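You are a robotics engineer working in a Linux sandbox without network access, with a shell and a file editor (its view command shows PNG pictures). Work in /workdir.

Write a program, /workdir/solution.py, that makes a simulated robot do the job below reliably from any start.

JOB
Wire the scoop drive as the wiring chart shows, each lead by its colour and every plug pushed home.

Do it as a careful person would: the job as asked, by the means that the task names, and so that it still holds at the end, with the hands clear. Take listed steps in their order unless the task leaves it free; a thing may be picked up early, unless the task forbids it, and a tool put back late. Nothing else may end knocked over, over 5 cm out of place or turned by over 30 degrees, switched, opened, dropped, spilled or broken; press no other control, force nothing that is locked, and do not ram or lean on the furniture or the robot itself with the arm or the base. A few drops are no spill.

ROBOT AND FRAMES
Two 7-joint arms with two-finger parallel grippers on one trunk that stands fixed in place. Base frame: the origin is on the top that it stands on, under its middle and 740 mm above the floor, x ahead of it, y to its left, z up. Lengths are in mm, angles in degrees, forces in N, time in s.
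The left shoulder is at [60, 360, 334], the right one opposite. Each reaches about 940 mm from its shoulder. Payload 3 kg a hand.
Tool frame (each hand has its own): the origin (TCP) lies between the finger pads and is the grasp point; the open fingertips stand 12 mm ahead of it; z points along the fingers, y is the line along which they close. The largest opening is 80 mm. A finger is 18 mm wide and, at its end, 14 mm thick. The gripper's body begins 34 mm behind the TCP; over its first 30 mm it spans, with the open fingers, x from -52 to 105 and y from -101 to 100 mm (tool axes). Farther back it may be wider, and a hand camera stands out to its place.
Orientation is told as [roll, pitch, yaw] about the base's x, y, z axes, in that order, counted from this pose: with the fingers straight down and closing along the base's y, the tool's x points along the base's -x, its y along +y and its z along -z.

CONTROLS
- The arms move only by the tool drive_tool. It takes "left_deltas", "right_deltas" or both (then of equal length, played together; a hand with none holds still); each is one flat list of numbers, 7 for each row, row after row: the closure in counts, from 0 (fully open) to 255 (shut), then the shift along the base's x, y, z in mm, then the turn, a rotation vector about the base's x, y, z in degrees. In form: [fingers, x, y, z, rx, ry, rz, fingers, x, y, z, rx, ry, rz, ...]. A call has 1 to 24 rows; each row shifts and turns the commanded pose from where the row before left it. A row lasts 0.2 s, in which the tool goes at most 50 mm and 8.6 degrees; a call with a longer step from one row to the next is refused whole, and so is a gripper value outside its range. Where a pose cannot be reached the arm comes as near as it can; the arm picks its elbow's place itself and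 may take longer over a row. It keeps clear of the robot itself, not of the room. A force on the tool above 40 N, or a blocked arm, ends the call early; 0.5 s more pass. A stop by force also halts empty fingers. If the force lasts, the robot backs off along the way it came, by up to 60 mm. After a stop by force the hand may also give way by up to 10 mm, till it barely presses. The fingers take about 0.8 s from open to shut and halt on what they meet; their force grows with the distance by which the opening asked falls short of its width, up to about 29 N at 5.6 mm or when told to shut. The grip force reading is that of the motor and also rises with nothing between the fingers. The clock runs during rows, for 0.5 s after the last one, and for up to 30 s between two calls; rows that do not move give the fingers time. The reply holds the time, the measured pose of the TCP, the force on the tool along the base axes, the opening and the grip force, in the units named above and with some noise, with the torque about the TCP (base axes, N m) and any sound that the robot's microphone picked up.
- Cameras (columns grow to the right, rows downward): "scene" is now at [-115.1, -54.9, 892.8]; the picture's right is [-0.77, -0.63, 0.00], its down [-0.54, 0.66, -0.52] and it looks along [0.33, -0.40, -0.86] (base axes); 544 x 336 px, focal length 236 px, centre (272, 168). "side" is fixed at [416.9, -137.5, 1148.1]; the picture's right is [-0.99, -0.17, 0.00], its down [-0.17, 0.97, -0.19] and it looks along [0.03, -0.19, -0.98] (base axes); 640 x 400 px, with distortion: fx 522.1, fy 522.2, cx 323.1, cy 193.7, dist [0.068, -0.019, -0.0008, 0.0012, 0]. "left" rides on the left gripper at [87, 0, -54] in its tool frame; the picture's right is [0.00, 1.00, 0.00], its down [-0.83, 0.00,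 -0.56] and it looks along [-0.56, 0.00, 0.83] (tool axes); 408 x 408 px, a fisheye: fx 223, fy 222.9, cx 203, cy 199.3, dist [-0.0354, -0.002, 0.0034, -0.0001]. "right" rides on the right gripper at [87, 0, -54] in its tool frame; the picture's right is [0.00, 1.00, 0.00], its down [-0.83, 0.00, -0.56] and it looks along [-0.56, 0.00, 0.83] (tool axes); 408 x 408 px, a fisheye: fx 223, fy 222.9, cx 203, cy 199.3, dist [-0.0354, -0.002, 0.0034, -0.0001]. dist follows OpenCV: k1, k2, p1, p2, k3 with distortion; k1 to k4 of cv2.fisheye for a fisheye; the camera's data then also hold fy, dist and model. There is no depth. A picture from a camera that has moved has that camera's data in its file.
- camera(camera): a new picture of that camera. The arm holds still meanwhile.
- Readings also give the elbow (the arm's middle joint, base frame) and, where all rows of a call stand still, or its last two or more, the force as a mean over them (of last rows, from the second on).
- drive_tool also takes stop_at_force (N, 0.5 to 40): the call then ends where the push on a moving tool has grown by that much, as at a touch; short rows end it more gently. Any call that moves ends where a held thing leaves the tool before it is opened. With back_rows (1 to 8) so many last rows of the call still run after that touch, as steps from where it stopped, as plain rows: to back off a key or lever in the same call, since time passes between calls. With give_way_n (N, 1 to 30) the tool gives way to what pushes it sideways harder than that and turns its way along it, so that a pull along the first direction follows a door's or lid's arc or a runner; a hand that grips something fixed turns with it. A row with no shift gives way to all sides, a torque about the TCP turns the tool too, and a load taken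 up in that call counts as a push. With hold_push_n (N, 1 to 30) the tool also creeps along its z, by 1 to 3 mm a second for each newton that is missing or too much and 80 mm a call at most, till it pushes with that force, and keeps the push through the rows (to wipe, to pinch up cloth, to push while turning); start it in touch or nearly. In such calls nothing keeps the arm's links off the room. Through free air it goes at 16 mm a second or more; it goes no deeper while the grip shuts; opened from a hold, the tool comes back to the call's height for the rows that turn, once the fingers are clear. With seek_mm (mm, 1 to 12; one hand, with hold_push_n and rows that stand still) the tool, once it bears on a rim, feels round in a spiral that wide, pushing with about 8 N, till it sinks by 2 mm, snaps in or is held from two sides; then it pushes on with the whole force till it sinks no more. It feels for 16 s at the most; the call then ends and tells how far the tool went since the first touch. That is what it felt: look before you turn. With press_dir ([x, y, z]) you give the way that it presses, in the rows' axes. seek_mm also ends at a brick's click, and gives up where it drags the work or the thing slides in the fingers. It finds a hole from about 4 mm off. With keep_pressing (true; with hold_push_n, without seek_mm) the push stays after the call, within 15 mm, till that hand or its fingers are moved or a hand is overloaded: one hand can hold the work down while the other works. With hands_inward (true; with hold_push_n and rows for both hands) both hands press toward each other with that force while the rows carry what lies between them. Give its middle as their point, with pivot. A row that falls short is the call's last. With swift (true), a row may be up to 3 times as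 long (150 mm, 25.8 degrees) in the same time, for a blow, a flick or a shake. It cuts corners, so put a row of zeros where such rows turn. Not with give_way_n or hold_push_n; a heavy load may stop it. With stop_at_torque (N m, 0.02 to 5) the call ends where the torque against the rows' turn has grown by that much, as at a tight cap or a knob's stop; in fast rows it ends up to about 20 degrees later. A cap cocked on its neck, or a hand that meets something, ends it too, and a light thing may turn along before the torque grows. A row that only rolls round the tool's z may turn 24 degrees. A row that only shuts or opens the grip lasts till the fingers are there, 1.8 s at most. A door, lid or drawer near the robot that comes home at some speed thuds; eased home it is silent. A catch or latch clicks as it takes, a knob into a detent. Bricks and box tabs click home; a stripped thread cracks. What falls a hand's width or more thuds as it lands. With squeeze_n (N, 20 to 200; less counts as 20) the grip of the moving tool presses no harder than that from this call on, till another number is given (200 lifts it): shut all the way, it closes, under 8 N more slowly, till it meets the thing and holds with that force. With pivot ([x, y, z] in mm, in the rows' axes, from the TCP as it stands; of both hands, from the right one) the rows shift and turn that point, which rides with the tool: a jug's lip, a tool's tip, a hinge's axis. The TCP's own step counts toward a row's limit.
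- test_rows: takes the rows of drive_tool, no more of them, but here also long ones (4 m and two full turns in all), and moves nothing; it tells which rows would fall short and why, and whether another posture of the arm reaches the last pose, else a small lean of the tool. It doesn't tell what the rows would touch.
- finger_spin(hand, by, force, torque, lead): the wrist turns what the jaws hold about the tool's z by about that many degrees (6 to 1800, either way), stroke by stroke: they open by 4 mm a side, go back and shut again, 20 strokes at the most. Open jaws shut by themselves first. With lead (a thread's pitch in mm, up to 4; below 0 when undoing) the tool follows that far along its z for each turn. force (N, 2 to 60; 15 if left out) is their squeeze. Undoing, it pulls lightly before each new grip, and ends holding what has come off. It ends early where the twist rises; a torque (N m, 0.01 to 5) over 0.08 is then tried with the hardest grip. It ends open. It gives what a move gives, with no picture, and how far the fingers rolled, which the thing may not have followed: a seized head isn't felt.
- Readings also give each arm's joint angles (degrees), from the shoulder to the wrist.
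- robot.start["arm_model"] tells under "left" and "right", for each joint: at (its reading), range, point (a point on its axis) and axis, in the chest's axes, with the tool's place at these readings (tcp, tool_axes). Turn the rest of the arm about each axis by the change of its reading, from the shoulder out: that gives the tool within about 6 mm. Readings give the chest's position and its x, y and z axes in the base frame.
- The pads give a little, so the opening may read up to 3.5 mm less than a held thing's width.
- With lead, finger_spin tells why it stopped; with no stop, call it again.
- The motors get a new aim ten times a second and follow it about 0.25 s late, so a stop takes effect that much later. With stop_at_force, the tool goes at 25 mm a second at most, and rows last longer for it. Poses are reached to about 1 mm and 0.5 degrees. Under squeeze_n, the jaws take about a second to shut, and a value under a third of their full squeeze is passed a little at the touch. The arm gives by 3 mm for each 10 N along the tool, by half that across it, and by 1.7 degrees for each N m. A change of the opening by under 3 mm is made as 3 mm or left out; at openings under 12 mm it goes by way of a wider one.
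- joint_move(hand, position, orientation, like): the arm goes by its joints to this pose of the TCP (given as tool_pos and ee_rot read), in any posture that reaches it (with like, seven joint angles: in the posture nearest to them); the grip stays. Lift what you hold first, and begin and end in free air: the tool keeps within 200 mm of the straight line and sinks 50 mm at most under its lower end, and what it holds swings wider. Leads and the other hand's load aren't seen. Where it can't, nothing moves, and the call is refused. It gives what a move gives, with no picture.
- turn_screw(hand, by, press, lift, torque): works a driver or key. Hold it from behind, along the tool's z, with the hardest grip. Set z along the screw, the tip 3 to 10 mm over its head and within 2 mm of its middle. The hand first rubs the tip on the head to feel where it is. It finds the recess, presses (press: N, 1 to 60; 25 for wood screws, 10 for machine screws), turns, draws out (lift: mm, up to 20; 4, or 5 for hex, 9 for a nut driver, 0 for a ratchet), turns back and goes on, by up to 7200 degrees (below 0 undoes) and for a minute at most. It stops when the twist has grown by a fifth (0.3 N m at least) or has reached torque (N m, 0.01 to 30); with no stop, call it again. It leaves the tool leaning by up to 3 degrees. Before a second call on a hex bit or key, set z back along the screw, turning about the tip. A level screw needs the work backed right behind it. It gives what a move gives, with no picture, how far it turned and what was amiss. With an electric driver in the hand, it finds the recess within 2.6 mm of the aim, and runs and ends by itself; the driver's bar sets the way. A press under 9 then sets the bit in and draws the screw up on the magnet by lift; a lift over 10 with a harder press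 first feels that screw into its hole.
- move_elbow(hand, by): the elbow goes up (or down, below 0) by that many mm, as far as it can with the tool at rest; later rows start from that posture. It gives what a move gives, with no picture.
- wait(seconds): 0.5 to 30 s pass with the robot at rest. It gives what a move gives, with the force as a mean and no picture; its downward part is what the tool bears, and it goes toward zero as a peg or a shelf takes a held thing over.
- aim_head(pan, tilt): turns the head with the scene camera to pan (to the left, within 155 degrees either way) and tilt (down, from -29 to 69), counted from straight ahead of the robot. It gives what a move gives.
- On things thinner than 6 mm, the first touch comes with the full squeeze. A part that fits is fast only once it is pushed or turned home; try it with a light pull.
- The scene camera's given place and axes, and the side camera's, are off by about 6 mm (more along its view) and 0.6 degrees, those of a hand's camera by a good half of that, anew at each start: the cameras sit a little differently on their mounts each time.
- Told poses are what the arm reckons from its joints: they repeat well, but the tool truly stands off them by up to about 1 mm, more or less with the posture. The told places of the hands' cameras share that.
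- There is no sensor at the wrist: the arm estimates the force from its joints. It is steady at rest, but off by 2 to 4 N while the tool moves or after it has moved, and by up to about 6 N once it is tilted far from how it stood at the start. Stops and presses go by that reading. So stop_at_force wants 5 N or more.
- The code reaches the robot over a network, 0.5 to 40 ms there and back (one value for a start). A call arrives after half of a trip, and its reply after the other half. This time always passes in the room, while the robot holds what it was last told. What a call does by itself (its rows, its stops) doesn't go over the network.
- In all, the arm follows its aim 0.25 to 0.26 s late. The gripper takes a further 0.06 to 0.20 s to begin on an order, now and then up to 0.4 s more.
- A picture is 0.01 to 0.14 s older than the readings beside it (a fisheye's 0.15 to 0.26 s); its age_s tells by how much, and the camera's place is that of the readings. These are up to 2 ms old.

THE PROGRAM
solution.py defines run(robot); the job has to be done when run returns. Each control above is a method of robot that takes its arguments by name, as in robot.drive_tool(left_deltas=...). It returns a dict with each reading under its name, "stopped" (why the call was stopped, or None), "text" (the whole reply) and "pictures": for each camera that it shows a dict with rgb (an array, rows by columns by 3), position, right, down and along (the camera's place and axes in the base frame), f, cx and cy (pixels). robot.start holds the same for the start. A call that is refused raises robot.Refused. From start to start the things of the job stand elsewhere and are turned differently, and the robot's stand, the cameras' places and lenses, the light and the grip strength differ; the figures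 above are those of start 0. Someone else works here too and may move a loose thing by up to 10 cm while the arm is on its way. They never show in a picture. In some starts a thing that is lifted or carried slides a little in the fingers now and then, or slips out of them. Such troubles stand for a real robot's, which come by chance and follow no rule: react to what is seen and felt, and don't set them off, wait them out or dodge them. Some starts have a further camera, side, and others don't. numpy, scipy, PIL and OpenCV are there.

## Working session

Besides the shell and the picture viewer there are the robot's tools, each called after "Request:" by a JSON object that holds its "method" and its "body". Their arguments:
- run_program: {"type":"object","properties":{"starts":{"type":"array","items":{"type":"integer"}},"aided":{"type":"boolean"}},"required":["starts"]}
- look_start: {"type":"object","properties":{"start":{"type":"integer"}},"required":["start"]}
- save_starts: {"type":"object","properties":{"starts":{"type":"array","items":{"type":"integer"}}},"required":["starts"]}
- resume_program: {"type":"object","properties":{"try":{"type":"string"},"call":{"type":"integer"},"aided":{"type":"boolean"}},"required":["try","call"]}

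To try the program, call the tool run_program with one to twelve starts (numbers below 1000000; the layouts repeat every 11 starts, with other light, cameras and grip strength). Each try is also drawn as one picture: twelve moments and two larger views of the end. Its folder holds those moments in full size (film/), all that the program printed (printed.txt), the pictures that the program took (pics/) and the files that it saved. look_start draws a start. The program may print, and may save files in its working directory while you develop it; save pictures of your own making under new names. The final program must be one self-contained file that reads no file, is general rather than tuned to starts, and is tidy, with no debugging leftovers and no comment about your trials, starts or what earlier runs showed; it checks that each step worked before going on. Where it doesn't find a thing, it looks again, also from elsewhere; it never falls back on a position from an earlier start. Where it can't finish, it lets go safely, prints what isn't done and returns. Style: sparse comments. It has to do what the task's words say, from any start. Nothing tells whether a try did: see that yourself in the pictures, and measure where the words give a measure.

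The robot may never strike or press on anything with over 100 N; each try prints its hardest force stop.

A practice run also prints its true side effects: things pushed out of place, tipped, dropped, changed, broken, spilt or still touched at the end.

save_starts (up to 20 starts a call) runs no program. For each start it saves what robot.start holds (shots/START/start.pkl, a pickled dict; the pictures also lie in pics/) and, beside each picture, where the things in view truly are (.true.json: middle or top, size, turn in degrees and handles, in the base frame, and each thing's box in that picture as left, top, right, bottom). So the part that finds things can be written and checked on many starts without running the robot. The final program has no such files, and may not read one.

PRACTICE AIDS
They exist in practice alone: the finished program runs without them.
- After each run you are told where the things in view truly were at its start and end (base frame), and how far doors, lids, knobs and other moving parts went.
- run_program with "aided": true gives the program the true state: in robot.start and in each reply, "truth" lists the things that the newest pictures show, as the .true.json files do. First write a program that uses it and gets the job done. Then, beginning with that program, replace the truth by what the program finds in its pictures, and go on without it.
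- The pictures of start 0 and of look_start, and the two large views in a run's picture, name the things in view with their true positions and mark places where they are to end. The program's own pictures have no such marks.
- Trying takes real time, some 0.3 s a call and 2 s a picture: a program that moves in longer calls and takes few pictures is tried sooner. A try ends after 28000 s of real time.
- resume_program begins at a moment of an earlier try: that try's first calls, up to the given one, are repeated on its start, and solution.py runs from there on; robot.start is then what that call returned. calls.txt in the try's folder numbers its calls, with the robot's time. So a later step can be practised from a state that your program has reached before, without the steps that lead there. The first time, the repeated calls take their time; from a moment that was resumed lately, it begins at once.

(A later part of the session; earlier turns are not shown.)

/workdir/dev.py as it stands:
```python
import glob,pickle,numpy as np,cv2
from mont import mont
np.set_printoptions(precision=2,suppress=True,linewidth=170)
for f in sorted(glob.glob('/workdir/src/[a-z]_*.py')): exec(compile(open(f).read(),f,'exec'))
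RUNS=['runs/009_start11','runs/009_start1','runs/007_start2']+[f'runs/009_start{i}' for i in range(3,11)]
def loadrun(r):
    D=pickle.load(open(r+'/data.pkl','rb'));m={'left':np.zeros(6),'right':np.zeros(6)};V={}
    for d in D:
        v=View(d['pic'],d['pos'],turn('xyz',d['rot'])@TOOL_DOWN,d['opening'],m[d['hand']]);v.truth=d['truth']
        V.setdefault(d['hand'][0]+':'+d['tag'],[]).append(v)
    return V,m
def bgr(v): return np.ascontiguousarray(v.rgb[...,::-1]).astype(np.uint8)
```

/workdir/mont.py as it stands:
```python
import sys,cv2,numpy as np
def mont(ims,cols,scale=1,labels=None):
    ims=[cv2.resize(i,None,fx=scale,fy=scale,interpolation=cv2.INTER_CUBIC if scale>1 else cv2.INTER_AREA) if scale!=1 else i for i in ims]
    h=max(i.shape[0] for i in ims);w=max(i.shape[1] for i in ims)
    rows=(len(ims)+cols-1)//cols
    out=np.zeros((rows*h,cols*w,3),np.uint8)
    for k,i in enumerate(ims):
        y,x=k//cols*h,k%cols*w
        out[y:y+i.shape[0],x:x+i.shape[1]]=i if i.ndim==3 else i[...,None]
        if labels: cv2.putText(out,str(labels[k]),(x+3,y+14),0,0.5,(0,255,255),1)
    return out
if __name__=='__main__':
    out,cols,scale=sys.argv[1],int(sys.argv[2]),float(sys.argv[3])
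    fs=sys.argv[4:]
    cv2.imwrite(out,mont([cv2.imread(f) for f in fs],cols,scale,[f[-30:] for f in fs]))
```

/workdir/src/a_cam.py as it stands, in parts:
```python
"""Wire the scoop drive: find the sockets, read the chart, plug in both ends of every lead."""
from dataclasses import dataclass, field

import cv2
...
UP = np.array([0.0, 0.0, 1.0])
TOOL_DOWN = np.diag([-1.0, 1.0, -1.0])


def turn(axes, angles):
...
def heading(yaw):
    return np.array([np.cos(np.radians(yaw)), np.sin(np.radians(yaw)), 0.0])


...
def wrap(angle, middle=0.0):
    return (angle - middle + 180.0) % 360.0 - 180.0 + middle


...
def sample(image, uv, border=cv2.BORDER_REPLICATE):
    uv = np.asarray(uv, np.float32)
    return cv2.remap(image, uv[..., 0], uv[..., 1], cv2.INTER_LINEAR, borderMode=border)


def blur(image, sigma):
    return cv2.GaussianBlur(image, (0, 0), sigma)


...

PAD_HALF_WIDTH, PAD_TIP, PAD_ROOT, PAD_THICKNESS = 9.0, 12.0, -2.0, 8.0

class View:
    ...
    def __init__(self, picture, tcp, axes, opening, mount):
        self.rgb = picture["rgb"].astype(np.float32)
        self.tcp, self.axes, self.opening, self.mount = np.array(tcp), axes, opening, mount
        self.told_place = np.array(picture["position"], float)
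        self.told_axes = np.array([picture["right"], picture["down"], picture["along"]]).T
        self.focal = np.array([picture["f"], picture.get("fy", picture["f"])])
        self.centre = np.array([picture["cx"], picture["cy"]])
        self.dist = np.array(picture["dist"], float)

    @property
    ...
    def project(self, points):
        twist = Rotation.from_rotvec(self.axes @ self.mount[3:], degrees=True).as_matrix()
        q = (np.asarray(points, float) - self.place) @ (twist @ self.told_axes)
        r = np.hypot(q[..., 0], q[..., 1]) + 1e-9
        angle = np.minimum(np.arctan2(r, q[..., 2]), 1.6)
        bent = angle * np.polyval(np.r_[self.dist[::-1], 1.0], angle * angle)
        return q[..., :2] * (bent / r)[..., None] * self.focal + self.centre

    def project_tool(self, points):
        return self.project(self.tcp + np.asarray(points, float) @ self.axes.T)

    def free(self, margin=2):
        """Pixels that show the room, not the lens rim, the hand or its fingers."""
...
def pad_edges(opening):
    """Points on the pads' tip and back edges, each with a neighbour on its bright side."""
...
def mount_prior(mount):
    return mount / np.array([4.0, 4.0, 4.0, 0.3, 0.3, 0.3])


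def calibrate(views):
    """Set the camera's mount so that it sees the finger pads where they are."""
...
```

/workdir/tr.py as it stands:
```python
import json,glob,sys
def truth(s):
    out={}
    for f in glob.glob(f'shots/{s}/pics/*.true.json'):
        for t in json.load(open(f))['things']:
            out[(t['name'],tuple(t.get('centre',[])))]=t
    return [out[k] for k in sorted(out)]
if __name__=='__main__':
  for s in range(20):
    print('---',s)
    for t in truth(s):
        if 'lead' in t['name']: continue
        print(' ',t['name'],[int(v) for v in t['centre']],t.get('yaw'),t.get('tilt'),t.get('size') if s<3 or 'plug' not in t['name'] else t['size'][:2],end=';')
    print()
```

View /workdir/start0/pics/000_scene.png

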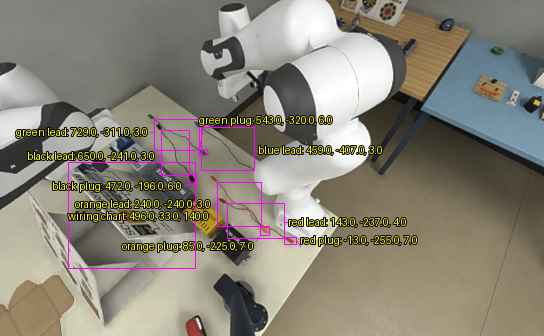

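```bash
cd /workdir && cat t.py; python tr.py | cut -c1-900 | head -30
```

```text
from dev import *
import time
ims=[]
for r in RUNS:
    V,m=loadrun(r)
    for h in 'rl':
        vs=V[h+':c80']+V[h+':c20'];t=time.time()
        f=calibrate(vs);e=f().reshape(2,2,5,2)
        print(r[9:],h,vs[0].mount,'rms %.2f'%np.sqrt(np.mean(e**2)),np.median(e,2).ravel(),'%.1f'%(time.time()-t))
        if r in RUNS[:3]:
          for v in vs:
            im=bgr(v);im[v.free(0)==0]//=np.array([1,2,1],np.uint8);ims.append(im[200:])
cv2.imwrite('v/a.png',mont(ims,4))
--- 0
  black plug [472, -196, 6] 76.0 90 [19.0, 12.0, 50.0];  black plug [827, -286, 6] -104.0 90 [19.0, 12.0, 50.0];  blue plug [231, -396, 7] 87.0 90 [16.0, 14.0, 51.0];  blue plug [687, -418, 7] -93.0 90 [16.0, 14.0, 51.0];  green plug [543, -320, 6] 93.0 90 [17.0, 11.0, 47.0];  green plug [916, -301, 6] -87.0 90 [17.0, 11.0, 47.0];  orange plug [85, -225, 7] 84.0 90 [13.0, 13.0, 48.0];  orange plug [397, -256, 7] -96.0 90 [13.0, 13.0, 48.0];  red plug [-13, -255, 7] 99.0 90 [13.0, 13.0, 48.0];  red plug [297, -208, 7] -81.0 90 [13.0, 13.0, 48.0];  wiring chart [496, 33, 140] 0.0 0 [420.0, 165.0, 279.0];
--- 1
  black plug [488, -211, 6] 95.0 90 [19.0, 12.0, 50.0];  black plug [853, -180, 6] -85.0 90 [19.0, 12.0, 50.0];  blue plug [375, -398, 7] 95.0 90 [16.0, 14.0, 51.0];  blue plug [830, -358, 7] -85.0 90 [16.0, 14.0, 51.0];  green plug [541, -259, 6] 82.0 90 [17.0, 11.0, 47.0];  green plug [910, -310, 6] -98.0 90 [17.0, 11.0, 47.0];  orange plug [297, -274, 7] 102.0 90 [13.0, 13.0, 48.0];  orange plug [604, -211, 7] -78.0 90 [13.0, 13.0, 48.0];  red plug [207, -410, 7] 109.0 90 [13.0, 13.0, 48.0];  red plug [505, -310, 7] -71.0 90 [13.0, 13.0, 48.0];  wiring chart [512, 37, 140] 1.0 0 [420.0, 165.0, 279.0];
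--- 2
  black plug [493, -269, 6] 72.0 90 [19.0, 12.0, 50.0];  black plug [849, -274, 7] -76.0 84 [19.0, 12.0, 50.0];  blue plug [305, -464, 7] 93.0 90 [16.0, 14.0, 51.0];  blue plug [760, -438, 7] -86.0 90 [16.0, 14.0, 51.0];  green plug [395, -336, 6] 86.0 90 [17.0, 11.0, 47.0];  green plug [762, -310, 6] -87.0 90 [17.0, 11.0, 47.0];  orange plug [144, -273, 7] 94.0 90 [13.0, 13.0, 48.0];  orange plug [456, -250, 7] -85.0 90 [13.0, 13.0, 48.0];  red plug [129, -461, 7] 92.0 90 [13.0, 13.0, 48.0];  red plug [443, -456, 7] -94.0 89 [13.0, 13.0, 48.0];  wiring chart [490, -16, 140] 0.0 0 [420.0, 165.0, 279.0];
--- 3
  black plug [556, -257, 6] 92.0 90 [19.0, 12.0];  black plug [918, -205, 6] -77.0 90 [19.0, 12.0];  blue plug [201, -371, 7] 91.0 90 [16.0, 14.0];  blue plug [658, -362, 7] -89.0 90 [16.0, 14.0];  green plug [420, -231, 6] 75.0 90 [17.0, 11.0];  green plug [781, -328, 6] -105.0 90 [17.0, 11.0];  orange plug [127, -197, 7] 72.0 90 [13.0, 13.0];  orange plug [425, -294, 7] -108.0 90 [13.0, 13.0];  red plug [-9, -205, 7] 88.0 90 [13.0, 13.0];  red plug [305, -214, 7] -92.0 90 [13.0, 13.0];  wiring chart [518, 38, 140] 0.0 0 [420.0, 165.0, 279.0];
--- 4
  black plug [524, -214, 6] 91.0 90 [19.0, 12.0];  black plug [889, -206, 6] -89.0 90 [19.0, 12.0];  blue plug [219, -398, 7] 101.0 90 [16.0, 14.0];  blue plug [663, -304, 7] -74.0 90 [16.0, 14.0];  green plug [463, -321, 6] 80.0 89 [17.0, 11.0];  green plug [825, -402, 6] -105.0 90 [17.0, 11.0];  orange plug [140, -182, 7] 81.0 90 [13.0, 13.0];  orange plug [450, -229, 7] -99.0 90 [13.0, 13.0];  red plug [-1, -204, 7] 85.0 90 [13.0, 13.0];  red plug [311, -232, 7] -95.0 90 [13.0, 13.0];  wiring chart [490, 34, 140] 0.0 0 [420.0, 165.0, 279.0];
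--- 5
  black plug [444, -347, 6] 88.0 90 [19.0, 12.0];  black plug [810, -363, 6] -93.0 90 [19.0, 12.0];  blue plug [193, -393, 7] 92.0 90 [16.0, 14.0];  blue plug [649, -379, 7] -88.0 90 [16.0, 14.0];  green plug [563, -372, 6] 105.0 87 [17.0, 11.0];  green plug [922, -275, 6] -75.0 90 [17.0, 11.0];  orange plug [106, -193, 7] 92.0 90 [13.0, 13.0];  orange plug [419, -181, 7] -88.0 90 [13.0, 13.0];  red plug [166, -308, 7] 106.0 90 [13.0, 13.0];  red plug [468, -223, 7] -74.0 90 [13.0, 13.0];  wiring chart [490, 34, 140] 0.0 0 [420.0, 165.0, 279.0];
--- 6
  black plug [562, -264, 6] 98.0 90 [19.0, 12.0];  black plug [924, -213, 6] -82.0 90 [19.0, 12.0];  blue plug [310, -400, 7] 88.0 90 [16.0, 14.0];  blue plug [766, -418, 7] -92.0 90 [16.0, 14.0];  green plug [492, -307, 6] 90.0 90 [17.0, 11.0];  green plug [865, -307, 6] -90.0 90 [17.0, 11.0];  orange plug [145, -254, 7] 103.0 90 [13.0, 13.0];  orange plug [450, -182, 7] -77.0 90 [13.0, 13.0];  red plug [181, -389, 7] 96.0 90 [13.0, 13.0];  red plug [493, -358, 7] -84.0 90 [13.0, 13.0];  wiring chart [490, 34, 140] 0.0 0 [420.0, 165.0, 279.0];
--- 7
  black plug [441, -259, 6] 86.0 90 [19.0, 12.0];  black plug [806, -284, 6] -94.0 90 [19.0, 12.0];  blue plug [266, -386, 7] 86.0 90 [16.0, 14.0];  blue plug [722, -415, 7] -94.0 90 [16.0, 14.0];  green plug [471, -187, 6] 89.0 90 [17.0, 11.0];  green plug [844, -195, 6] -91.0 90 [17.0, 11.0];  orange plug [185, -192, 7] 85.0 90 [13.0, 13.0];  orange plug [497, -222, 7] -95.0 90 [13.0, 13.0];  red plug [199, -375, 7] 82.0 90 [13.0, 13.0];  red plug [510, -418, 7] -98.0 90 [13.0, 13.0];  wiring chart [490, 34, 140] 0.0 0 [420.0, 165.0, 279.0];
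--- 8
  black plug [519, -259, 6] 90.0 90 [19.0, 12.0];  black plug [885, -258, 6] -90.0 90 [19.0, 12.0];  blue plug [245, -355, 7] 86.0 90 [16.0, 14.0];  blue plug [701, -387, 7] -94.0 90 [16.0, 14.0];  green plug [452, -332, 6] 81.0 90 [17.0, 11.0];  green plug [821, -389, 6] -99.0 90 [17.0, 11.0];  orange plug [106, -181, 11] 52.0 89 [13.0, 13.0];  orange plug [395, -260, 7] -81.0 90 [13.0, 13.0];  red plug [9, -203, 7] 92.0 90 [13.0, 13.0];  red plug [324, -197, 7] -93.0 90 [13.0, 13.0];  wiring chart [490, 34, 140] 0.0 0 [420.0, 165.0, 279.0];
--- 9
  black plug [451, -312, 6] 103.0 90 [19.0, 12.0];  black plug [808, -231, 6] -77.0 90 [19.0, 12.0];  blue plug [336, -406, 7] 95.0 90 [16.0, 14.0];  blue plug [792, -369, 7] -85.0 90 [16.0, 14.0];  green plug [557, -305, 6] 92.0 90 [17.0, 11.0];  green plug [930, -290, 6] -88.0 90 [17.0, 11.0];  orange plug [122, -215, 7] 82.0 90 [13.0, 13.0];  orange plug [432, -260, 7] -98.0 90 [13.0, 13.0];  red plug [32, -212, 7] 76.0 90 [13.0, 13.0];  red plug [336, -289, 7] -104.0 90 [13.0, 13.0];  wiring chart [490, 34, 140] 0.0 0 [420.0, 165.0, 279.0];
--- 10
  black plug [405, -249, 6] 89.0 90 [19.0, 12.0];  black plug [771, -253, 6] -91.0 90 [19.0, 12.0];  blue plug [336, -368, 7] 84.0 90 [16.0, 14.0];  blue plug [791, -413, 7] -96.0 90 [16.0, 14.0];  green plug [541, -354, 6] 103.0 90 [17.0, 11.0];  green plug [905, -273, 6] -77.0 90 [17.0, 11.0];  orange plug [135, -191, 7] 69.0 90 [13.0, 13.0];  orange plug [429, -302, 7] -111.0 90 [13.0, 13.0];  red plug [-11, -181, 7] 85.0 90 [13.0, 13.0];  red plug [301, -210, 7] -95.0 90 [13.0, 13.0];  wiring chart [495, 35, 140] 1.0 0 [420.0, 165.0, 279.0];
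--- 11
  black plug [472, -196, 6] 76.0 90 [19.0, 12.0];  black plug [827, -286, 6] -104.0 90 [19.0, 12.0];  blue plug [231, -396, 7] 87.0 90 [16.0, 14.0];  blue plug [687, -418, 7] -93.0 90 [16.0, 14.0];  green plug [543, -320, 6] 93.0 90 [17.0, 11.0];  green plug [916, -301, 6] -87.0 90 [17.0, 11.0];  orange plug [85, -225, 7] 84.0 90 [13.0, 13.0];  orange plug [397, -256, 7] -96.0 90 [13.0, 13.0];  red plug [-13, -255, 7] 99.0 90 [13.0, 13.0];  red plug [297, -208, 7] -81.0 90 [13.0, 13.0];  wiring chart [496, 33, 140] 0.0 0 [420.0, 165.0, 279.0];
--- 12
  black plug [488, -211, 6] 95.0 90 [19.0, 12.0];  black plug [853, -180, 6] -85.0 90 [19.0, 12.0];  blue plug [375, -398, 7] 95.0 90 [16.0, 14.0];  blue plug [830, -358, 7] -85.0 90 [16.0, 14.0];  green plug [541, -259, 6] 82.0 90 [17.0, 11.0];  green plug [910, -310, 6] -98.0 90 [17.0, 11.0];  orange plug [297, -274, 7] 102.0 90 [13.0, 13.0];  orange plug [604, -211, 7] -78.0 90 [13.0, 13.0];  red plug [207, -410, 7] 109.0 90 [13.0, 13.0];  red plug [505, -310, 7] -71.0 90 [13.0, 13.0];  wiring chart [512, 37, 140] 1.0 0 [420.0, 165.0, 279.0];
--- 13
  black plug [493, -269, 6] 72.0 90 [19.0, 12.0];  black plug [849, -274, 7] -76.0 84 [19.0, 12.0];  blue plug [305, -464, 7] 93.0 90 [16.0, 14.0];  blue plug [760, -438, 7] -86.0 90 [16.0, 14.0];  green plug [395, -336, 6] 86.0 90 [17.0, 11.0];  green plug [762, -310, 6] -87.0 90 [17.0, 11.0];  orange plug [144, -273, 7] 94.0 90 [13.0, 13.0];  orange plug [456, -250, 7] -85.0 90 [13.0, 13.0];  red plug [129, -461, 7] 92.0 90 [13.0, 13.0];  red plug [443, -456, 7] -94.0 89 [13.0, 13.0];  wiring chart [490, -16, 140] 0.0 0 [420.0, 165.0, 279.0];
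--- 14
  black plug [556, -257, 6] 92.0 90 [19.0, 12.0];  black plug [918, -205, 6] -77.0 90 [19.0, 12.0];  blue plug [201, -371, 7] 91.0 90 [16.0, 14.0];  blue plug [658, -362, 7] -89.0 90 [16.0, 14.0];  green plug [420, -231, 6] 75.0 90 [17.0, 11.0];  green plug [781, -328, 6] -105.0 90 [17.0, 11.0];  orange plug [127, -197, 7] 72.0 90 [13.0, 13.0];  orange plug [425, -294, 7] -108.0 90 [13.0, 13.0];  red plug [-9, -205, 7] 88.0 90 [13.0, 13.0];  red plug [305, -214, 7] -92.0 90 [13.0, 13.0];  wiring chart [518, 38, 140] 0.0 0 [420.0, 165.0, 279.0];
```

```bash
cd /workdir && cat > t.py <<'E'
from dev import *
import dev,time
data=[loadrun(r) for r in RUNS]
for th in (8,8.5,9,9.5,10):
    dev.PAD_THICKNESS=th;M=[];E=[]
    for V,m in data:
        for h in 'rl':
            vs=V[h+':c80']+V[h+':c20'];vs[0].mount[:]=0
            f=calibrate(vs);e=f().reshape(2,2,5,2);M.append(vs[0].mount.copy());E.append(np.median(e,2).ravel())
    print(th,'mean',np.mean(M,0),'sd',np.std(M,0));print('   res',np.mean(E,0),np.std(E,0))
print(data[0][0]['r:c80'][0].opening,data[0][0]['r:c20'][0].opening)
ims=[]
for V,m in data[:2]:
  for v in V['r:c80']+V['r:c20']:
    im=cv2.resize(bgr(v),None,fx=3,fy=3,interpolation=cv2.INTER_CUBIC)
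    on,_=pad_edges(v.opening)
    for p in v.project_tool(on): cv2.circle(im,tuple(np.round((p+.5)*3-.5).astype(int)),1,(0,0,255),-1)
    ims.append(im[650:1100,:])
cv2.imwrite('v/a.png',mont(ims[:2],1))
E
python t.py
```

```text
8 mean [-2.29 -0.    4.75  0.02  0.01 -0.01] sd [2.88 2.06 3.94 0.17 0.02 0.14]
   res [-0.1   0.24 -0.03  0.21  0.02 -1.66  0.03 -1.66] [0.38 0.06 0.25 0.06 0.23 0.39 0.27 0.38]
8.5 mean [-1.54 -0.01  4.14  0.02  0.01 -0.01] sd [2.92 2.09 3.97 0.17 0.02 0.17]
   res [-0.14  0.22 -0.03  0.2   0.03 -0.99  0.03 -1.02] [0.49 0.08 0.25 0.06 0.23 0.31 0.26 0.29]
9 mean [-0.7  -0.02  3.45  0.03  0.02 -0.03] sd [2.93 2.19 4.03 0.27 0.02 0.25]
   res [-0.14  0.15 -0.02  0.14  0.02 -0.37  0.02 -0.37] [0.52 0.1  0.26 0.08 0.23 0.19 0.26 0.17]
9.5 mean [ 0.27 -0.    2.7   0.03  0.02 -0.02] sd [2.99 2.24 4.11 0.27 0.02 0.27]
   res [ 0.04 -0.08  0.02 -0.07 -0.03  0.18 -0.01  0.16] [0.29 0.11 0.27 0.1  0.24 0.2  0.26 0.14]
10 mean [ 1.24 -0.    1.9   0.03  0.02 -0.01] sd [3.02 2.25 4.12 0.15 0.03 0.19]
   res [ 0.02 -0.23  0.01 -0.24  0.    0.75 -0.    0.71] [0.33 0.1  0.28 0.09 0.25 0.28 0.27 0.21]
80.1 23.0
```

View /workdir/v/a.png

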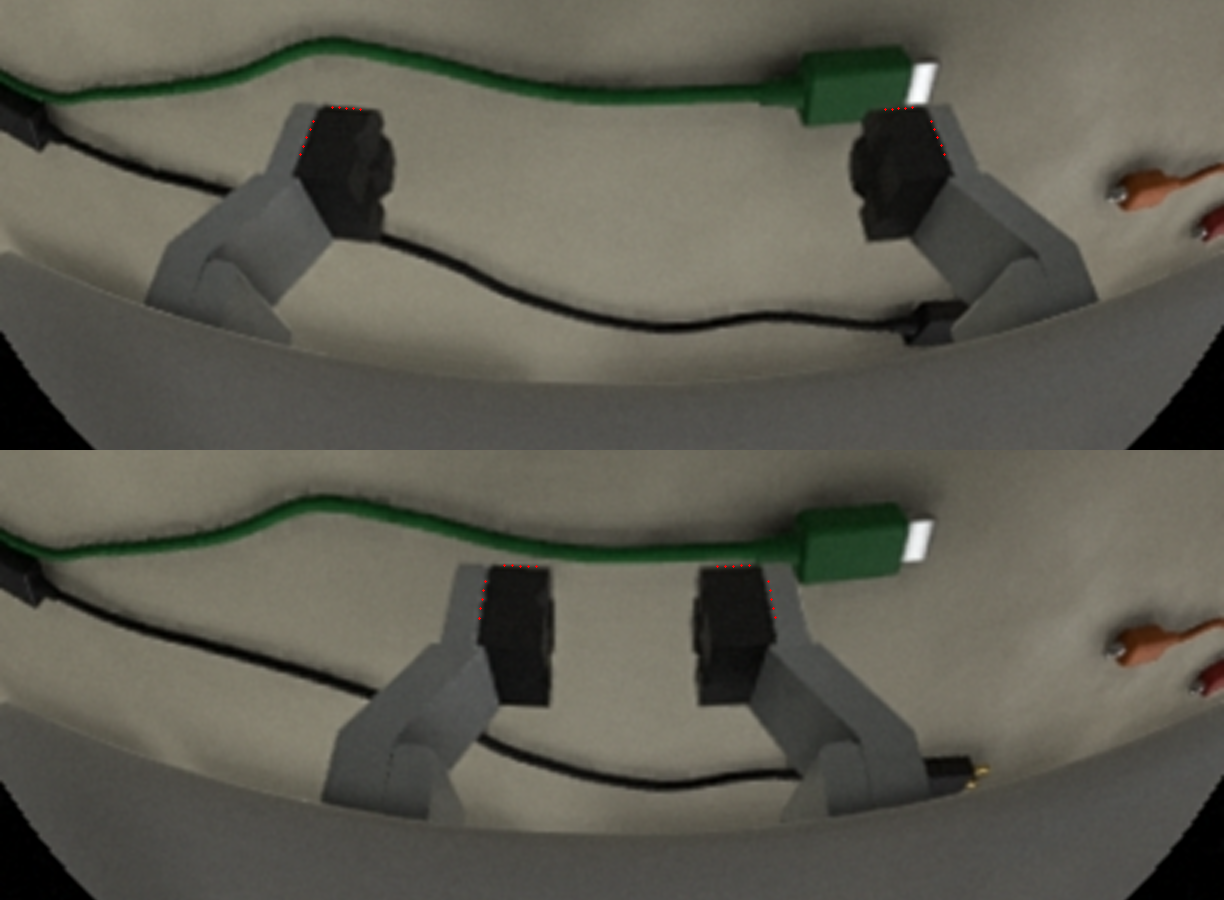

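```bash
cd /workdir && sed -i 's/9.0, 12.0, -2.0, 8.0/9.0, 12.0, -2.0, 9.35/' src/a_cam.py && cat > t.py <<'E'
from dev import *
ims=[];lab=[]
for r in RUNS[:5]:
    V,m=loadrun(r)
    calibrate(V['r:c80']+V['r:c20'])
    for k in V:
        if k.startswith('r:p '):
          for v in V[k]:
            t=min([t for t in v.truth if t['name']==k[4:]],key=lambda t:np.linalg.norm(np.array(t['centre'])-v.tcp))
            uv=v.project(np.array(t['centre'],float)).astype(int)
            im=bgr(v)[max(uv[1]-40,0):uv[1]+40,uv[0]-35:uv[0]+35][::-1,::-1]
            ims.append(np.ascontiguousarray(im));lab.append(k[4:8]+r[-2:])
print(len(ims));print(t)
cv2.imwrite('v/a.png',mont(ims[:18],6,3,lab))
E
python t.py
```

```text
23
{'name': 'blue plug', 'centre': [663.0, -304.0, 7.0], 'size': [16.0, 14.0, 51.0], 'yaw': -74.0, 'tilt': 90, 'foot_top_z': [0.0, 14.0]}
```

View /workdir/v/a.png

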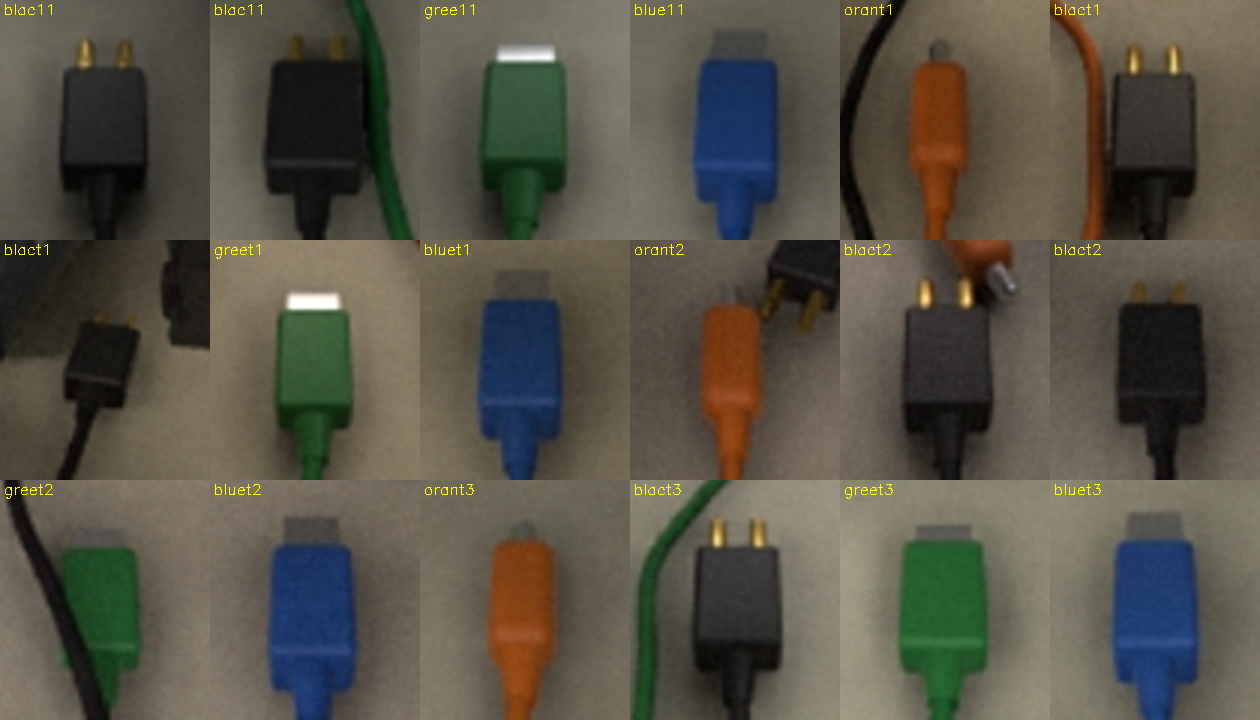

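```bash
cd /workdir && cat > t.py <<'E'
from dev import *
ims=[];lab=[]
for r in [RUNS[0],RUNS[2]]:
    V,m=loadrun(r)
    calibrate(V['r:c80']+V['r:c20'])
    face=[t for v in V['r:chart'] for t in v.truth if t['name']=='wiring chart'][0]['centre'][1]-183
    X,Z=np.meshgrid(np.arange(60,940,.7),np.arange(85,-10,-.7));P=np.stack([X,X*0+face,Z],-1)
    for k in 's0 s1 s2 k0 k1 k2'.split():
        v=V['r:'+k][0];uv=v.project(P)
        im=sample(v.rgb,uv,cv2.BORDER_CONSTANT)*(0.3+0.7*sample(v.free(),uv,cv2.BORDER_CONSTANT))[...,None]
        ims.append(im[...,::-1].astype(np.uint8));lab.append(k)
cv2.imwrite('v/a.png',mont(ims[:9],1,1,lab))
E
python t.py
```

```text
(no output)
```

View /workdir/v/a.png

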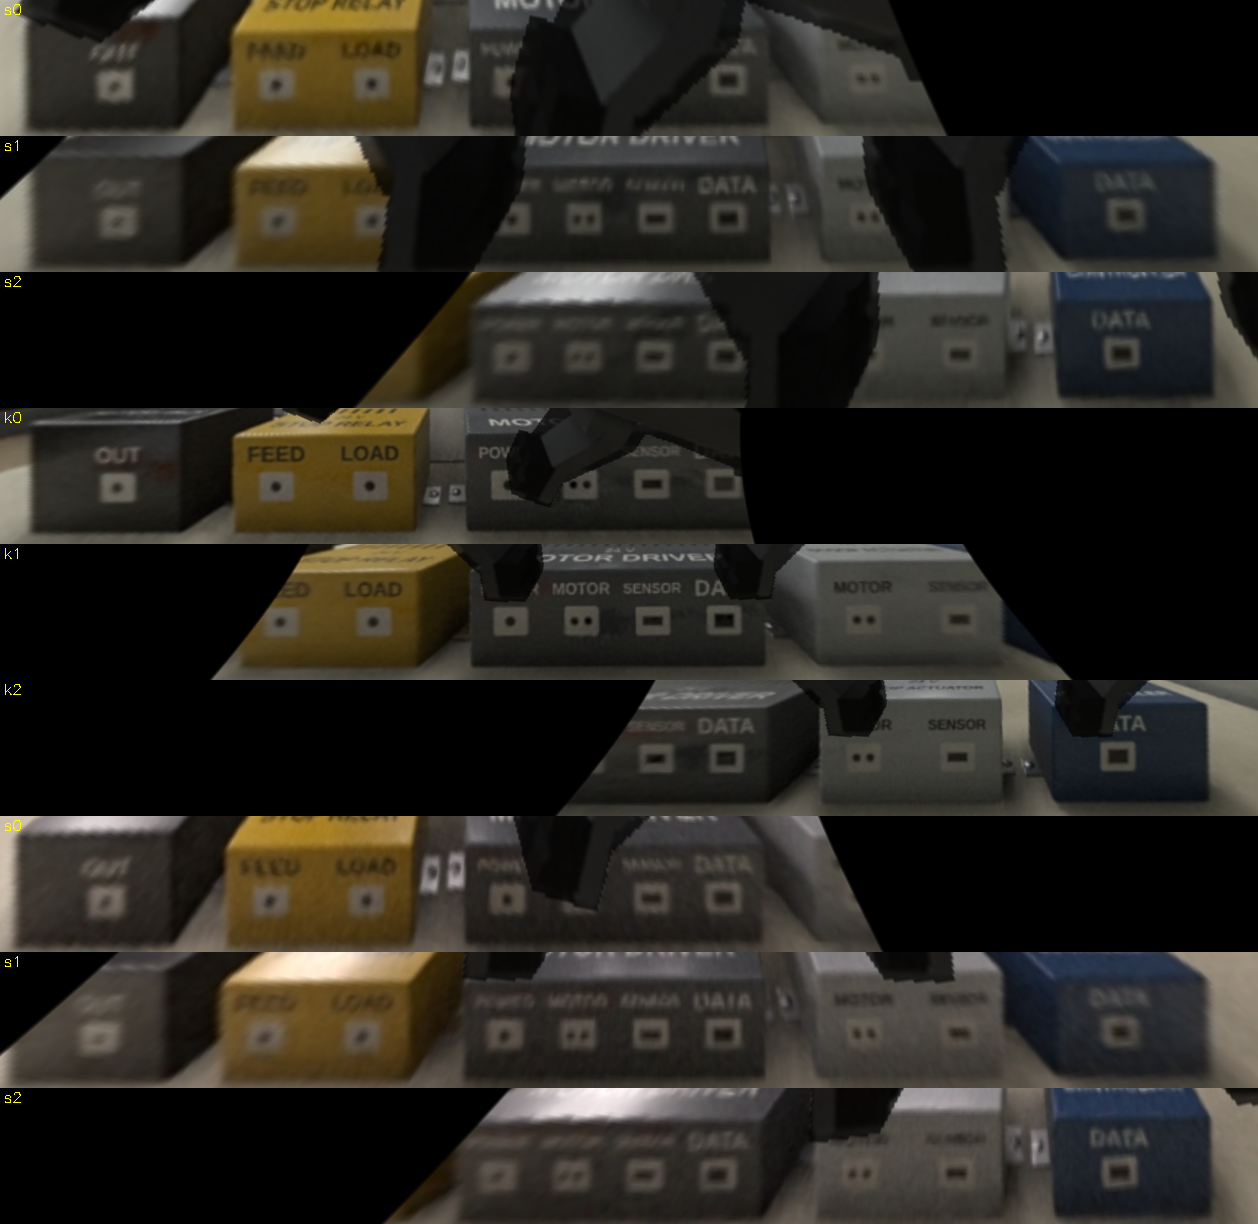

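```bash
cd /workdir && cat > t.py <<'E'
from dev import *
ims=[];lab=[]
for r in [RUNS[0],RUNS[1]]:
    V,m=loadrun(r)
    calibrate(V['r:c80']+V['r:c20'])
    face=[t for v in V['r:chart'] for t in v.truth if t['name']=='wiring chart'][0]['centre'][1]-183
    v=V['r:chart'][0]
    X,S=np.meshgrid(np.arange(250,760,.8),np.arange(300,-10,-.8));a=np.radians(17);P=np.stack([X,face+100+S*np.sin(a),S*np.cos(a)],-1)
    ims+=[np.ascontiguousarray(bgr(v)[::-1,::-1]),sample(v.rgb,v.project(P))[...,::-1].astype(np.uint8)]
cv2.imwrite('v/a.png',mont(ims,2,1))
E
python t.py
```

```text
(no output)
```

View /workdir/v/a.png

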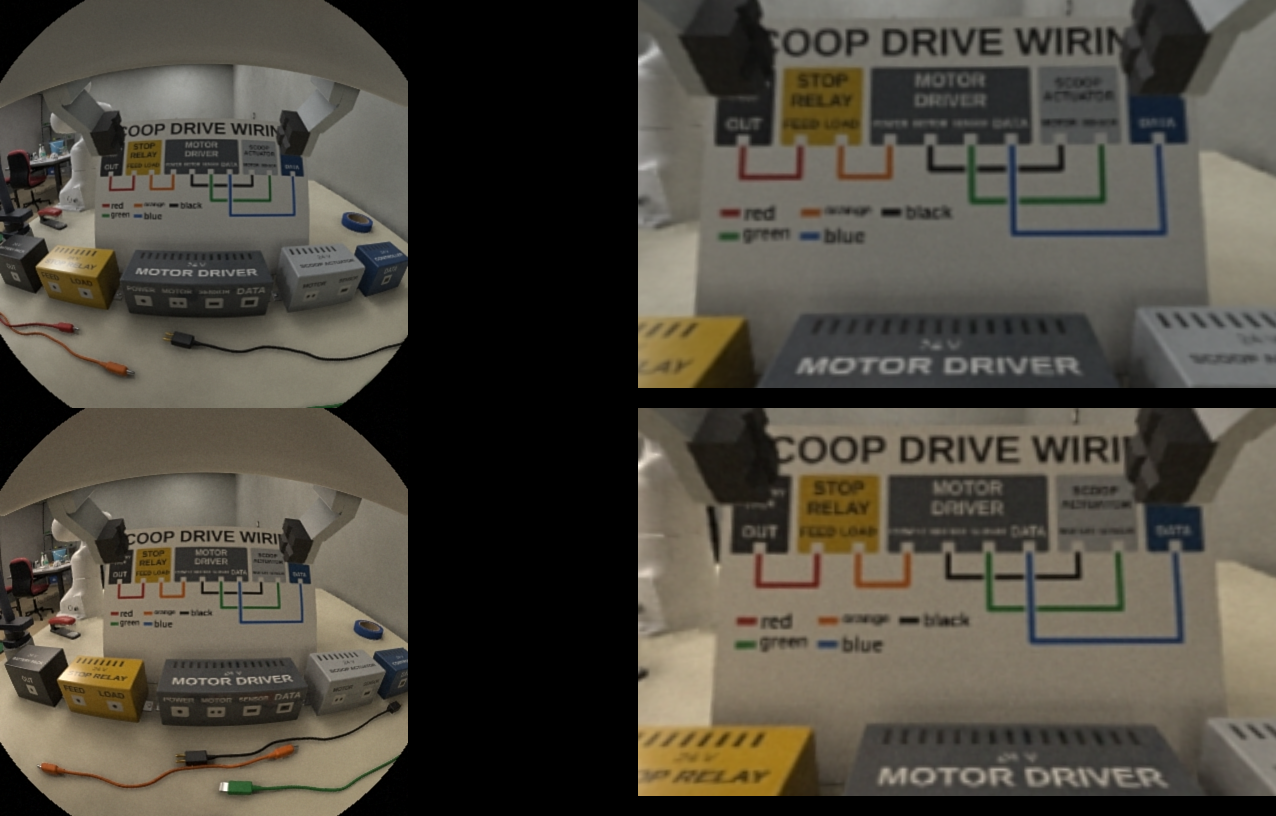

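```bash
cd /workdir && cat > t.py <<'E'
from dev import *
import collections
S=collections.defaultdict(list)
for r in RUNS:
    V,m=loadrun(r)
    for h in 'rl': calibrate(V[h+':c80']+V[h+':c20'])
    bgs=[]
    for k in V:
      for v in V[k]:
        fr=v.free(4)
        for t in v.truth:
            if 'plug' not in t['name']: continue
            c=np.array(t['centre'],float)
            if np.linalg.norm(c-v.place)>330: continue
            uv=v.project(c)[None,None]
            if sample(fr,uv,cv2.BORDER_CONSTANT)[0,0]<1: continue
            ring=np.array([c*[1,1,0]+rad*heading(a) for a in range(0,360,10) for rad in (25,35,45)]);u=v.project(ring)[None]
            ok=sample(fr,u,cv2.BORDER_CONSTANT)[0]>.9
            bg=np.median(sample(v.rgb,u)[0][ok],0);bgs.append(bg)
            S[t['name']].append(sample(blur(v.rgb,1),uv)[0,0]/bg)
    print(r,np.percentile(bgs,10,0),np.median(bgs,0),np.percentile(bgs,90,0))
for k,a in S.items():
    a=np.array(a);hsv=cv2.cvtColor(a[None].astype(np.float32),cv2.COLOR_RGB2HSV)[0];hsv[:,0]=(hsv[:,0]+60)%360-60
    print(k,len(a),np.median(a,0));print(np.percentile(hsv,[1,5,50,95,99],0).T)
E
python t.py
```

```text
runs/009_start11 [89.51 85.57 74.58] [115.62 107.93  94.61] [130.15 124.   107.49]
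runs/009_start1 [96.74 86.58 69.56] [113.64 101.82  81.7 ] [133.49 121.52  98.5 ]
runs/007_start2 [95.39 84.76 74.53] [119.84 109.09  94.13] [140.58 128.9  113.53]
runs/009_start3 [103.98 107.58  97.87] [135.36 130.57 113.26] [159.83 150.53 131.13]
runs/009_start4 [79.02 72.48 62.07] [95.29 90.95 79.96] [110.22 104.46  92.84]
runs/009_start5 [117.47 105.04  91.6 ] [140.84 130.87 113.7 ] [168.31 159.71 143.16]
runs/009_start6 [69.15 61.08 51.93] [97.96 88.82 77.81] [121.39 114.02  98.74]
runs/009_start7 [75.51 69.54 60.86] [103.38 101.37  90.18] [127.74 125.48 113.01]
runs/009_start8 [102.98 109.45 100.47] [124.89 125.13 114.99] [143.94 148.6  139.05]
runs/009_start9 [85.51 83.12 77.45] [104.16 102.9   94.71] [125.07 120.02 110.52]
runs/009_start10 [102.12  96.37  86.65] [127.49 119.61 106.58] [142.39 135.09 120.9 ]
green plug 121 [0.3  0.72 0.44]
[[136.03 136.99 139.61 149.15 152.33]
 [  0.28   0.34   0.6    0.68   0.71]
 [  0.64   0.66   0.72   0.97   1.07]]
black plug 126 [0.26 0.26 0.3 ]
[[212.31 216.08 226.4  240.07 247.35]
 [  0.09   0.11   0.15   0.2    0.21]
 [  0.21   0.22   0.3    0.66   0.74]]
blue plug 71 [0.25 0.51 1.06]
[[220.46 220.8  221.74 223.49 223.85]
 [  0.6    0.65   0.76   0.79   0.8 ]
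 [  0.93   0.96   1.06   1.2    1.32]]
orange plug 135 [1.15 0.65 0.34]
[[13.5  15.64 22.34 26.69 27.78]
 [ 0.42  0.46  0.69  0.84  0.86]
 [ 0.91  0.98  1.15  1.41  1.49]]
red plug 89 [0.91 0.33 0.35]
[[-9.88 -7.78 -1.72  0.76  1.44]
 [ 0.34  0.42  0.64  0.74  0.76]
 [ 0.72  0.75  0.91  1.04  1.06]]
```

```bash
cd /workdir && cat > src/b_row.py <<'E'


# ---------------------------------------------------------------- colours

HUES = {"red": (-25, 8), "orange": (9, 42), "green": (105, 175), "blue": (200, 245)}
COLOURS = (*HUES, "black")


def ramp(value, low, high):
    return np.clip((value - low) / (high - low), 0.0, 1.0)


def tints(ratio):
    """How strongly each pixel shows each lead's colour, given its ratio to the ground's colour."""
    hue, saturation, value = cv2.split(cv2.cvtColor(ratio.astype(np.float32), cv2.COLOR_RGB2HSV))
    hue = wrap(hue, 120.0)
    strength = ramp(saturation, 0.12, 0.5) * ramp(saturation * value, 0.06, 0.2)
    found = {name: strength * ramp(hue, low - 4, low + 2) * ramp(hue, high + 4, high - 2)
             for name, (low, high) in HUES.items()}
    found["black"] = ramp(value, 0.72, 0.4) * (1 - sum(found.values())).clip(0)
    return {name: tint.astype(np.float32) for name, tint in found.items()}


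# ---------------------------------------------------------------- modules and chart

@dataclass
class Row:
    """The modules' common front face: y at x = 500, and the bearing into the modules."""
    y: float
    yaw: float = 90.0

    @property
    def inward(self):
        return heading(self.yaw)

    def point(self, x, gap=0.0, z=0.0):
        x, gap, z = (np.asarray(v, float)[..., None] for v in (x, gap, z))
        return [500.0, self.y, 0.0] + (x - 500.0) * heading(self.yaw - 90) - gap * self.inward + z * UP

    def gap(self, points):
        return (self.point(500.0) - points) @ self.inward


def face_picture(view, row, xs, zs):
    """The front faces seen square on, in log brightness, and where they are in view."""
    uv = view.project(row.point(xs[None], 0.0, zs[:, None]))
    return np.log(sample(view.rgb.mean(2), uv) + 8), sample(view.free(), uv, cv2.BORDER_CONSTANT)


def find_row(views):
    """The upright plane on which the views agree best."""
    xs, zs = np.arange(60.0, 960.0, 2.5), np.arange(10.0, 66.0, 2.5)

    def agreement(row):
        details = []
        for view in views:
            grey, free = face_picture(view, row, xs, zs)
            detail = grey - cv2.blur(grey, (11, 1))
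            details.append(detail / np.sqrt(blur(detail * detail, 4) + 1e-3) * free)
        return sum((a * b).sum() for a, b in combinations(details, 2))

    rough = max((Row(y) for y in np.arange(-280.0, -60.0, 4.0)), key=agreement)
    return max((Row(rough.y + dy, 90.0 + yaw) for dy in range(-8, 9, 2) for yaw in range(-4, 5)), key=agreement)


def socket_response(grey):
    """Darkness of a hole against the dimmest side of the plate round it, at 1 mm a pixel."""
    across, upright = cv2.blur(grey, (17, 3)), cv2.blur(grey, (3, 13))
    sides = [np.roll(across, k, 0) for k in (-7, 7)] + [np.roll(upright, k, 1) for k in (-9, 9)]
    return np.min(sides, 0) - cv2.blur(grey, (11, 5))


def socket_centre(view, row, x, z):
    """Pixel of the point about which plate and hole are symmetric, or None."""
    steps = np.arange(-18.0, 18.1, 0.5)
    grey, free = face_picture(view, row, x + steps, z + steps)
    if free[12:-12, 8:-8].min() < 0.9:
        return None
    grey = blur(grey, 1.5)
    i, j = 36, 36
    for _ in range(3):
        patch = grey[i - 22:i + 23, j - 26:j + 27]
        match = cv2.matchTemplate(grey, patch[::-1, ::-1].copy(), cv2.TM_CCOEFF_NORMED)
        _, best, _, (u, v) = cv2.minMaxLoc(match)
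        down, right = (v + 22 + i) / 2, (u + 26 + j) / 2
        i, j = int(np.clip(round(down), 22, 50)), int(np.clip(round(right), 26, 46))
    if best < 0.75:
        return None
    return view.project(row.point(x + steps[0] + right / 2, 0.0, z + steps[0] + down / 2))


def find_sockets(views, row, pad_misfit):
    """Adjust the row and the camera's mount to all sightings; gives the sockets in their order."""
    xs, zs = np.arange(40.0, 980.0), np.arange(8.0, 60.0)
    total, count = 0.0, 0.0
    for view in views:
        grey, free = face_picture(view, row, xs, zs)
        near = ramp(np.linalg.norm(row.point(xs) - view.place, axis=1), 420, 200) ** 2
        weight = cv2.erode(free, np.ones((17, 21))) * near
        total = total + weight * ndimage.maximum_filter(socket_response(grey), 3).clip(0, 0.15)
        count = count + weight
    response = blur((total / (count + 0.05))[8:-8], 1.0)
    line = int(np.argmax(response.sum(1)))
    along = response[max(line - 2, 0):line + 3].max(0)
    peaks = np.flatnonzero(along == ndimage.maximum_filter1d(along, 61))
    peaks = np.sort(peaks[np.argsort(-along[peaks])[:2 * len(COLOURS)]])
    if len(peaks) < 2 * len(COLOURS) or along[peaks].min() < 0.03:
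        return None
    mount = views[0].mount
    state = np.r_[mount, row.y, row.yaw, zs[8 + line], xs[peaks]]

    def sockets(guess):
        mount[:], row.y, row.yaw = guess[:6], guess[6], guess[7]
        return row.point(guess[9:], 0.0, guess[8])

    def misfit(guess):
        places = sockets(guess)
        errors = [view.project(places[k]) - uv for view, k, uv in sightings]
        return np.r_[np.ravel(errors) / 0.5, pad_misfit() / 0.6, mount_prior(mount)]

    for _ in range(2):
        sightings = [(view, k, socket_centre(view, row, x, state[8])) for view in views
                     for k, x in enumerate(state[9:]) if np.linalg.norm(row.point(x) - view.place) < 380]
        sightings = [s for s in sightings if s[2] is not None]
        if len({k for _, k, _ in sightings}) < len(peaks):
            return None
        state = least_squares(misfit, state, loss="soft_l1").x
        places = sockets(state)
    DEBUG.update(along=along, peaks=peaks, err=misfit(state)[:2 * len(sightings)] * 0.5)
    return places


def read_chart(view, row):
    """Each colour's two terminals, counted from the left, read along the row of stems."""
    xs, heights = np.arange(200.0, 820.0), np.arange(290.0, 90.0, -1.0)
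    for skew in (0.0, 0.02, -0.02, 0.04, -0.04):
        zs = heights[:, None] + skew * (xs - 500.0)
        chart = sample(view.rgb, view.project(row.point(xs[None], -100.0 - 0.25 * zs, zs)))
        chart = cv2.blur(chart, (1, 3))
        paper = cv2.morphologyEx(blur(chart, 1.0), cv2.MORPH_CLOSE, np.ones((1, 15)))
        colours = np.array(list(tints(chart / (paper + 1e-3)).values()))
        readings = []
        for line in colours.transpose(1, 0, 2):
            labels, count = ndimage.label(line.sum(0) > 0.4)
            stems = [(s.start, int(line[:, s].sum(1).argmax())) for s, in ndimage.find_objects(labels)
                     if 3 <= s.stop - s.start <= 13]
            for first in range(len(stems) - 2 * len(COLOURS) + 1):
                places, order = zip(*stems[first:first + 2 * len(COLOURS)])
                even = np.diff(places).max() < 2.2 * np.diff(places).min()
                if even and all(order.count(k) == 2 for k in range(len(COLOURS))):
                    readings.append(order)
        if readings:
            order, votes = Counter(readings).most_common(1)[0]
            DEBUG.update(votes=Counter(readings))
            if votes >= 4:
                return {name: [n for n, k in enumerate(order) if COLOURS[k] == name] for name in COLOURS}
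    return None
E
python - <<'E'
s=open('/workdir/src/a_cam.py').read()
s=s.replace('from dataclasses import dataclass, field\n','from collections import Counter\nfrom dataclasses import dataclass, field\nfrom itertools import combinations\n')
s=s.replace('TOOL_DOWN = np.diag([-1.0, 1.0, -1.0])\n','TOOL_DOWN = np.diag([-1.0, 1.0, -1.0])\nDEBUG = {}\n')
s=s.replace('''        self.dist = np.array(picture["dist"], float)
''','''        self.dist = np.array(picture["dist"], float)
''')
open('/workdir/src/a_cam.py','w').write(s)
E
cat > t.py <<'E'
from dev import *
import time
for r in RUNS:
    V,m=loadrun(r);t=time.time()
    f=calibrate(V['r:c80']+V['r:c20']);m0=m['right'].copy()
    S=V['r:s0']+V['r:s1']+V['r:s2'];K=V['r:k0']+V['r:k1']+V['r:k2']
    row=find_row(S);print(r,row,'%.1f'%(time.time()-t),end=' ')
    s=find_sockets(S+K,row,f)
    print('%.1f %.2f'%(row.y,row.yaw),'%.1f'%(time.time()-t),m0[:3],m['right'])
    if s is not None:
        a=DEBUG['along'];p=DEBUG['peaks'];b=a.copy()
        for k in p:b[max(k-25,0):k+25]=0
        print('  ',s[0],s[:,0]-s[0,0],'min %.2f next %.2f'%(a[p].min(),b.max()),len(DEBUG['err'])//2,'%.2f'%DEBUG['err'].std())
    print('  ',read_chart(V['r:chart'][0],row) is not None,DEBUG.get('votes'))
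E
python t.py
```

```text
runs/009_start11 Row(y=np.float64(-150.0), yaw=89.0) 4.0 -150.0 89.00 4.4 [-2.09 -1.43 -1.14] [-2.09 -1.43 -1.14  0.75  0.01  0.14]
   True Counter({(0, 0, 1, 1, 4, 2, 3, 4, 2, 3): 12})
runs/009_start1 Row(y=np.float64(-150.0), yaw=89.0) 4.0 -150.0 89.00 4.3 [-0.33  0.72 -1.71] [-0.33  0.72 -1.71  0.21  0.01  0.18]
   True Counter({(0, 0, 1, 1, 4, 2, 3, 4, 2, 3): 13})
runs/007_start2 Row(y=np.float64(-202.0), yaw=90.0) 4.3 -198.9 90.09 5.6 [0.21 1.95 4.28] [ 1.07  2.07  5.52  0.05 -0.85  0.13]
   [ 140.36 -199.46   32.71] [  0.   111.56 177.66 275.08 325.22 375.32 425.37 522.34 588.72 701.43] min 0.12 next 0.09 21 0.23
   True Counter({(0, 0, 1, 1, 4, 2, 3, 4, 2, 3): 14})
runs/009_start3 Row(y=np.float64(-148.0), yaw=89.0) 4.6 -149.7 90.10 5.7 [0.66 0.09 4.68] [ 0.88 -1.42  4.97 -0.35 -0.15  0.14]
   [ 141.34 -150.29   32.45] [  0.   111.01 177.02 274.69 324.72 374.41 424.54 521.33 587.33 699.53] min 0.11 next 0.09 16 0.19
   True Counter({(0, 0, 1, 1, 4, 2, 3, 4, 2, 3): 10})
runs/009_start4 Row(y=np.float64(-148.0), yaw=89.0) 4.1 -148.0 89.00 4.5 [ 3.8  -1.62 -0.41] [ 3.8  -1.62 -0.41 -0.27  0.01 -0.01]
   False Counter({(0, 0, 1, 1, 4, 2, 3, 4, 2, 3): 10})
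runs/009_start5 Row(y=np.float64(-150.0), yaw=90.0) 4.1 -149.5 90.18 5.2 [-3.57  0.2   5.52] [-3.36  0.02  5.78 -0.08 -0.17 -0.01]
   [ 141.53 -150.65   32.57] [  0.   111.22 176.91 274.69 324.54 374.29 424.37 521.31 587.37 699.72] min 0.12 next 0.12 16 0.18
   False Counter({(0, 0, 1, 1, 4, 2, 3, 4, 2, 3): 10})
runs/009_start6 Row(y=np.float64(-150.0), yaw=90.0) 4.3 -149.2 89.89 5.3 [-0.79  0.04  8.75] [-0.63 -0.02  8.98 -0.4  -0.17 -0.27]
   [ 137.89 -148.51   31.59] [  0.   112.56 179.43 277.82 327.91 377.65 427.5  524.09 589.85 701.57] min 0.12 next 0.09 14 0.26
   False Counter({(0, 0, 1, 1, 4, 2, 3, 4, 2, 3): 10})
runs/009_start7 Row(y=np.float64(-150.0), yaw=90.0) 4.1 -150.2 89.93 5.0 [-0.35 -1.96  6.79] [-0.21 -1.55  6.96 -0.04 -0.11  0.13]
   [ 139.25 -149.76   31.9 ] [  0.   111.99 178.25 276.04 325.92 375.55 425.46 522.35 588.28 699.56] min 0.12 next 0.08 15 0.26
   True Counter({(0, 0, 1, 1, 4, 2, 3, 4, 2, 3): 12})
runs/009_start8 Row(y=np.float64(-150.0), yaw=90.0) 4.3 -150.0 90.00 4.8 [-4.52  1.22 10.3 ] [-4.52  1.22 10.3   0.36  0.01 -0.24]
   True Counter({(0, 0, 1, 1, 4, 2, 3, 4, 2, 3): 15})
runs/009_start9 Row(y=np.float64(-150.0), yaw=90.0) 4.7 -150.0 90.00 5.1 [-1.21 -2.3   1.01] [-1.21 -2.3   1.01 -0.32 -0.01 -0.21]
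   True Counter({(0, 0, 1, 1, 4, 2, 3, 4, 2, 3): 15})
runs/009_start10 Row(y=np.float64(-148.0), yaw=90.0) 4.4 -148.0 90.00 4.8 [-3.4  -3.51  3.34] [-3.4  -3.51  3.34  0.07  0.04 -0.12]
   True Counter({(0, 0, 1, 1, 4, 2, 3, 4, 2, 3): 15})
```

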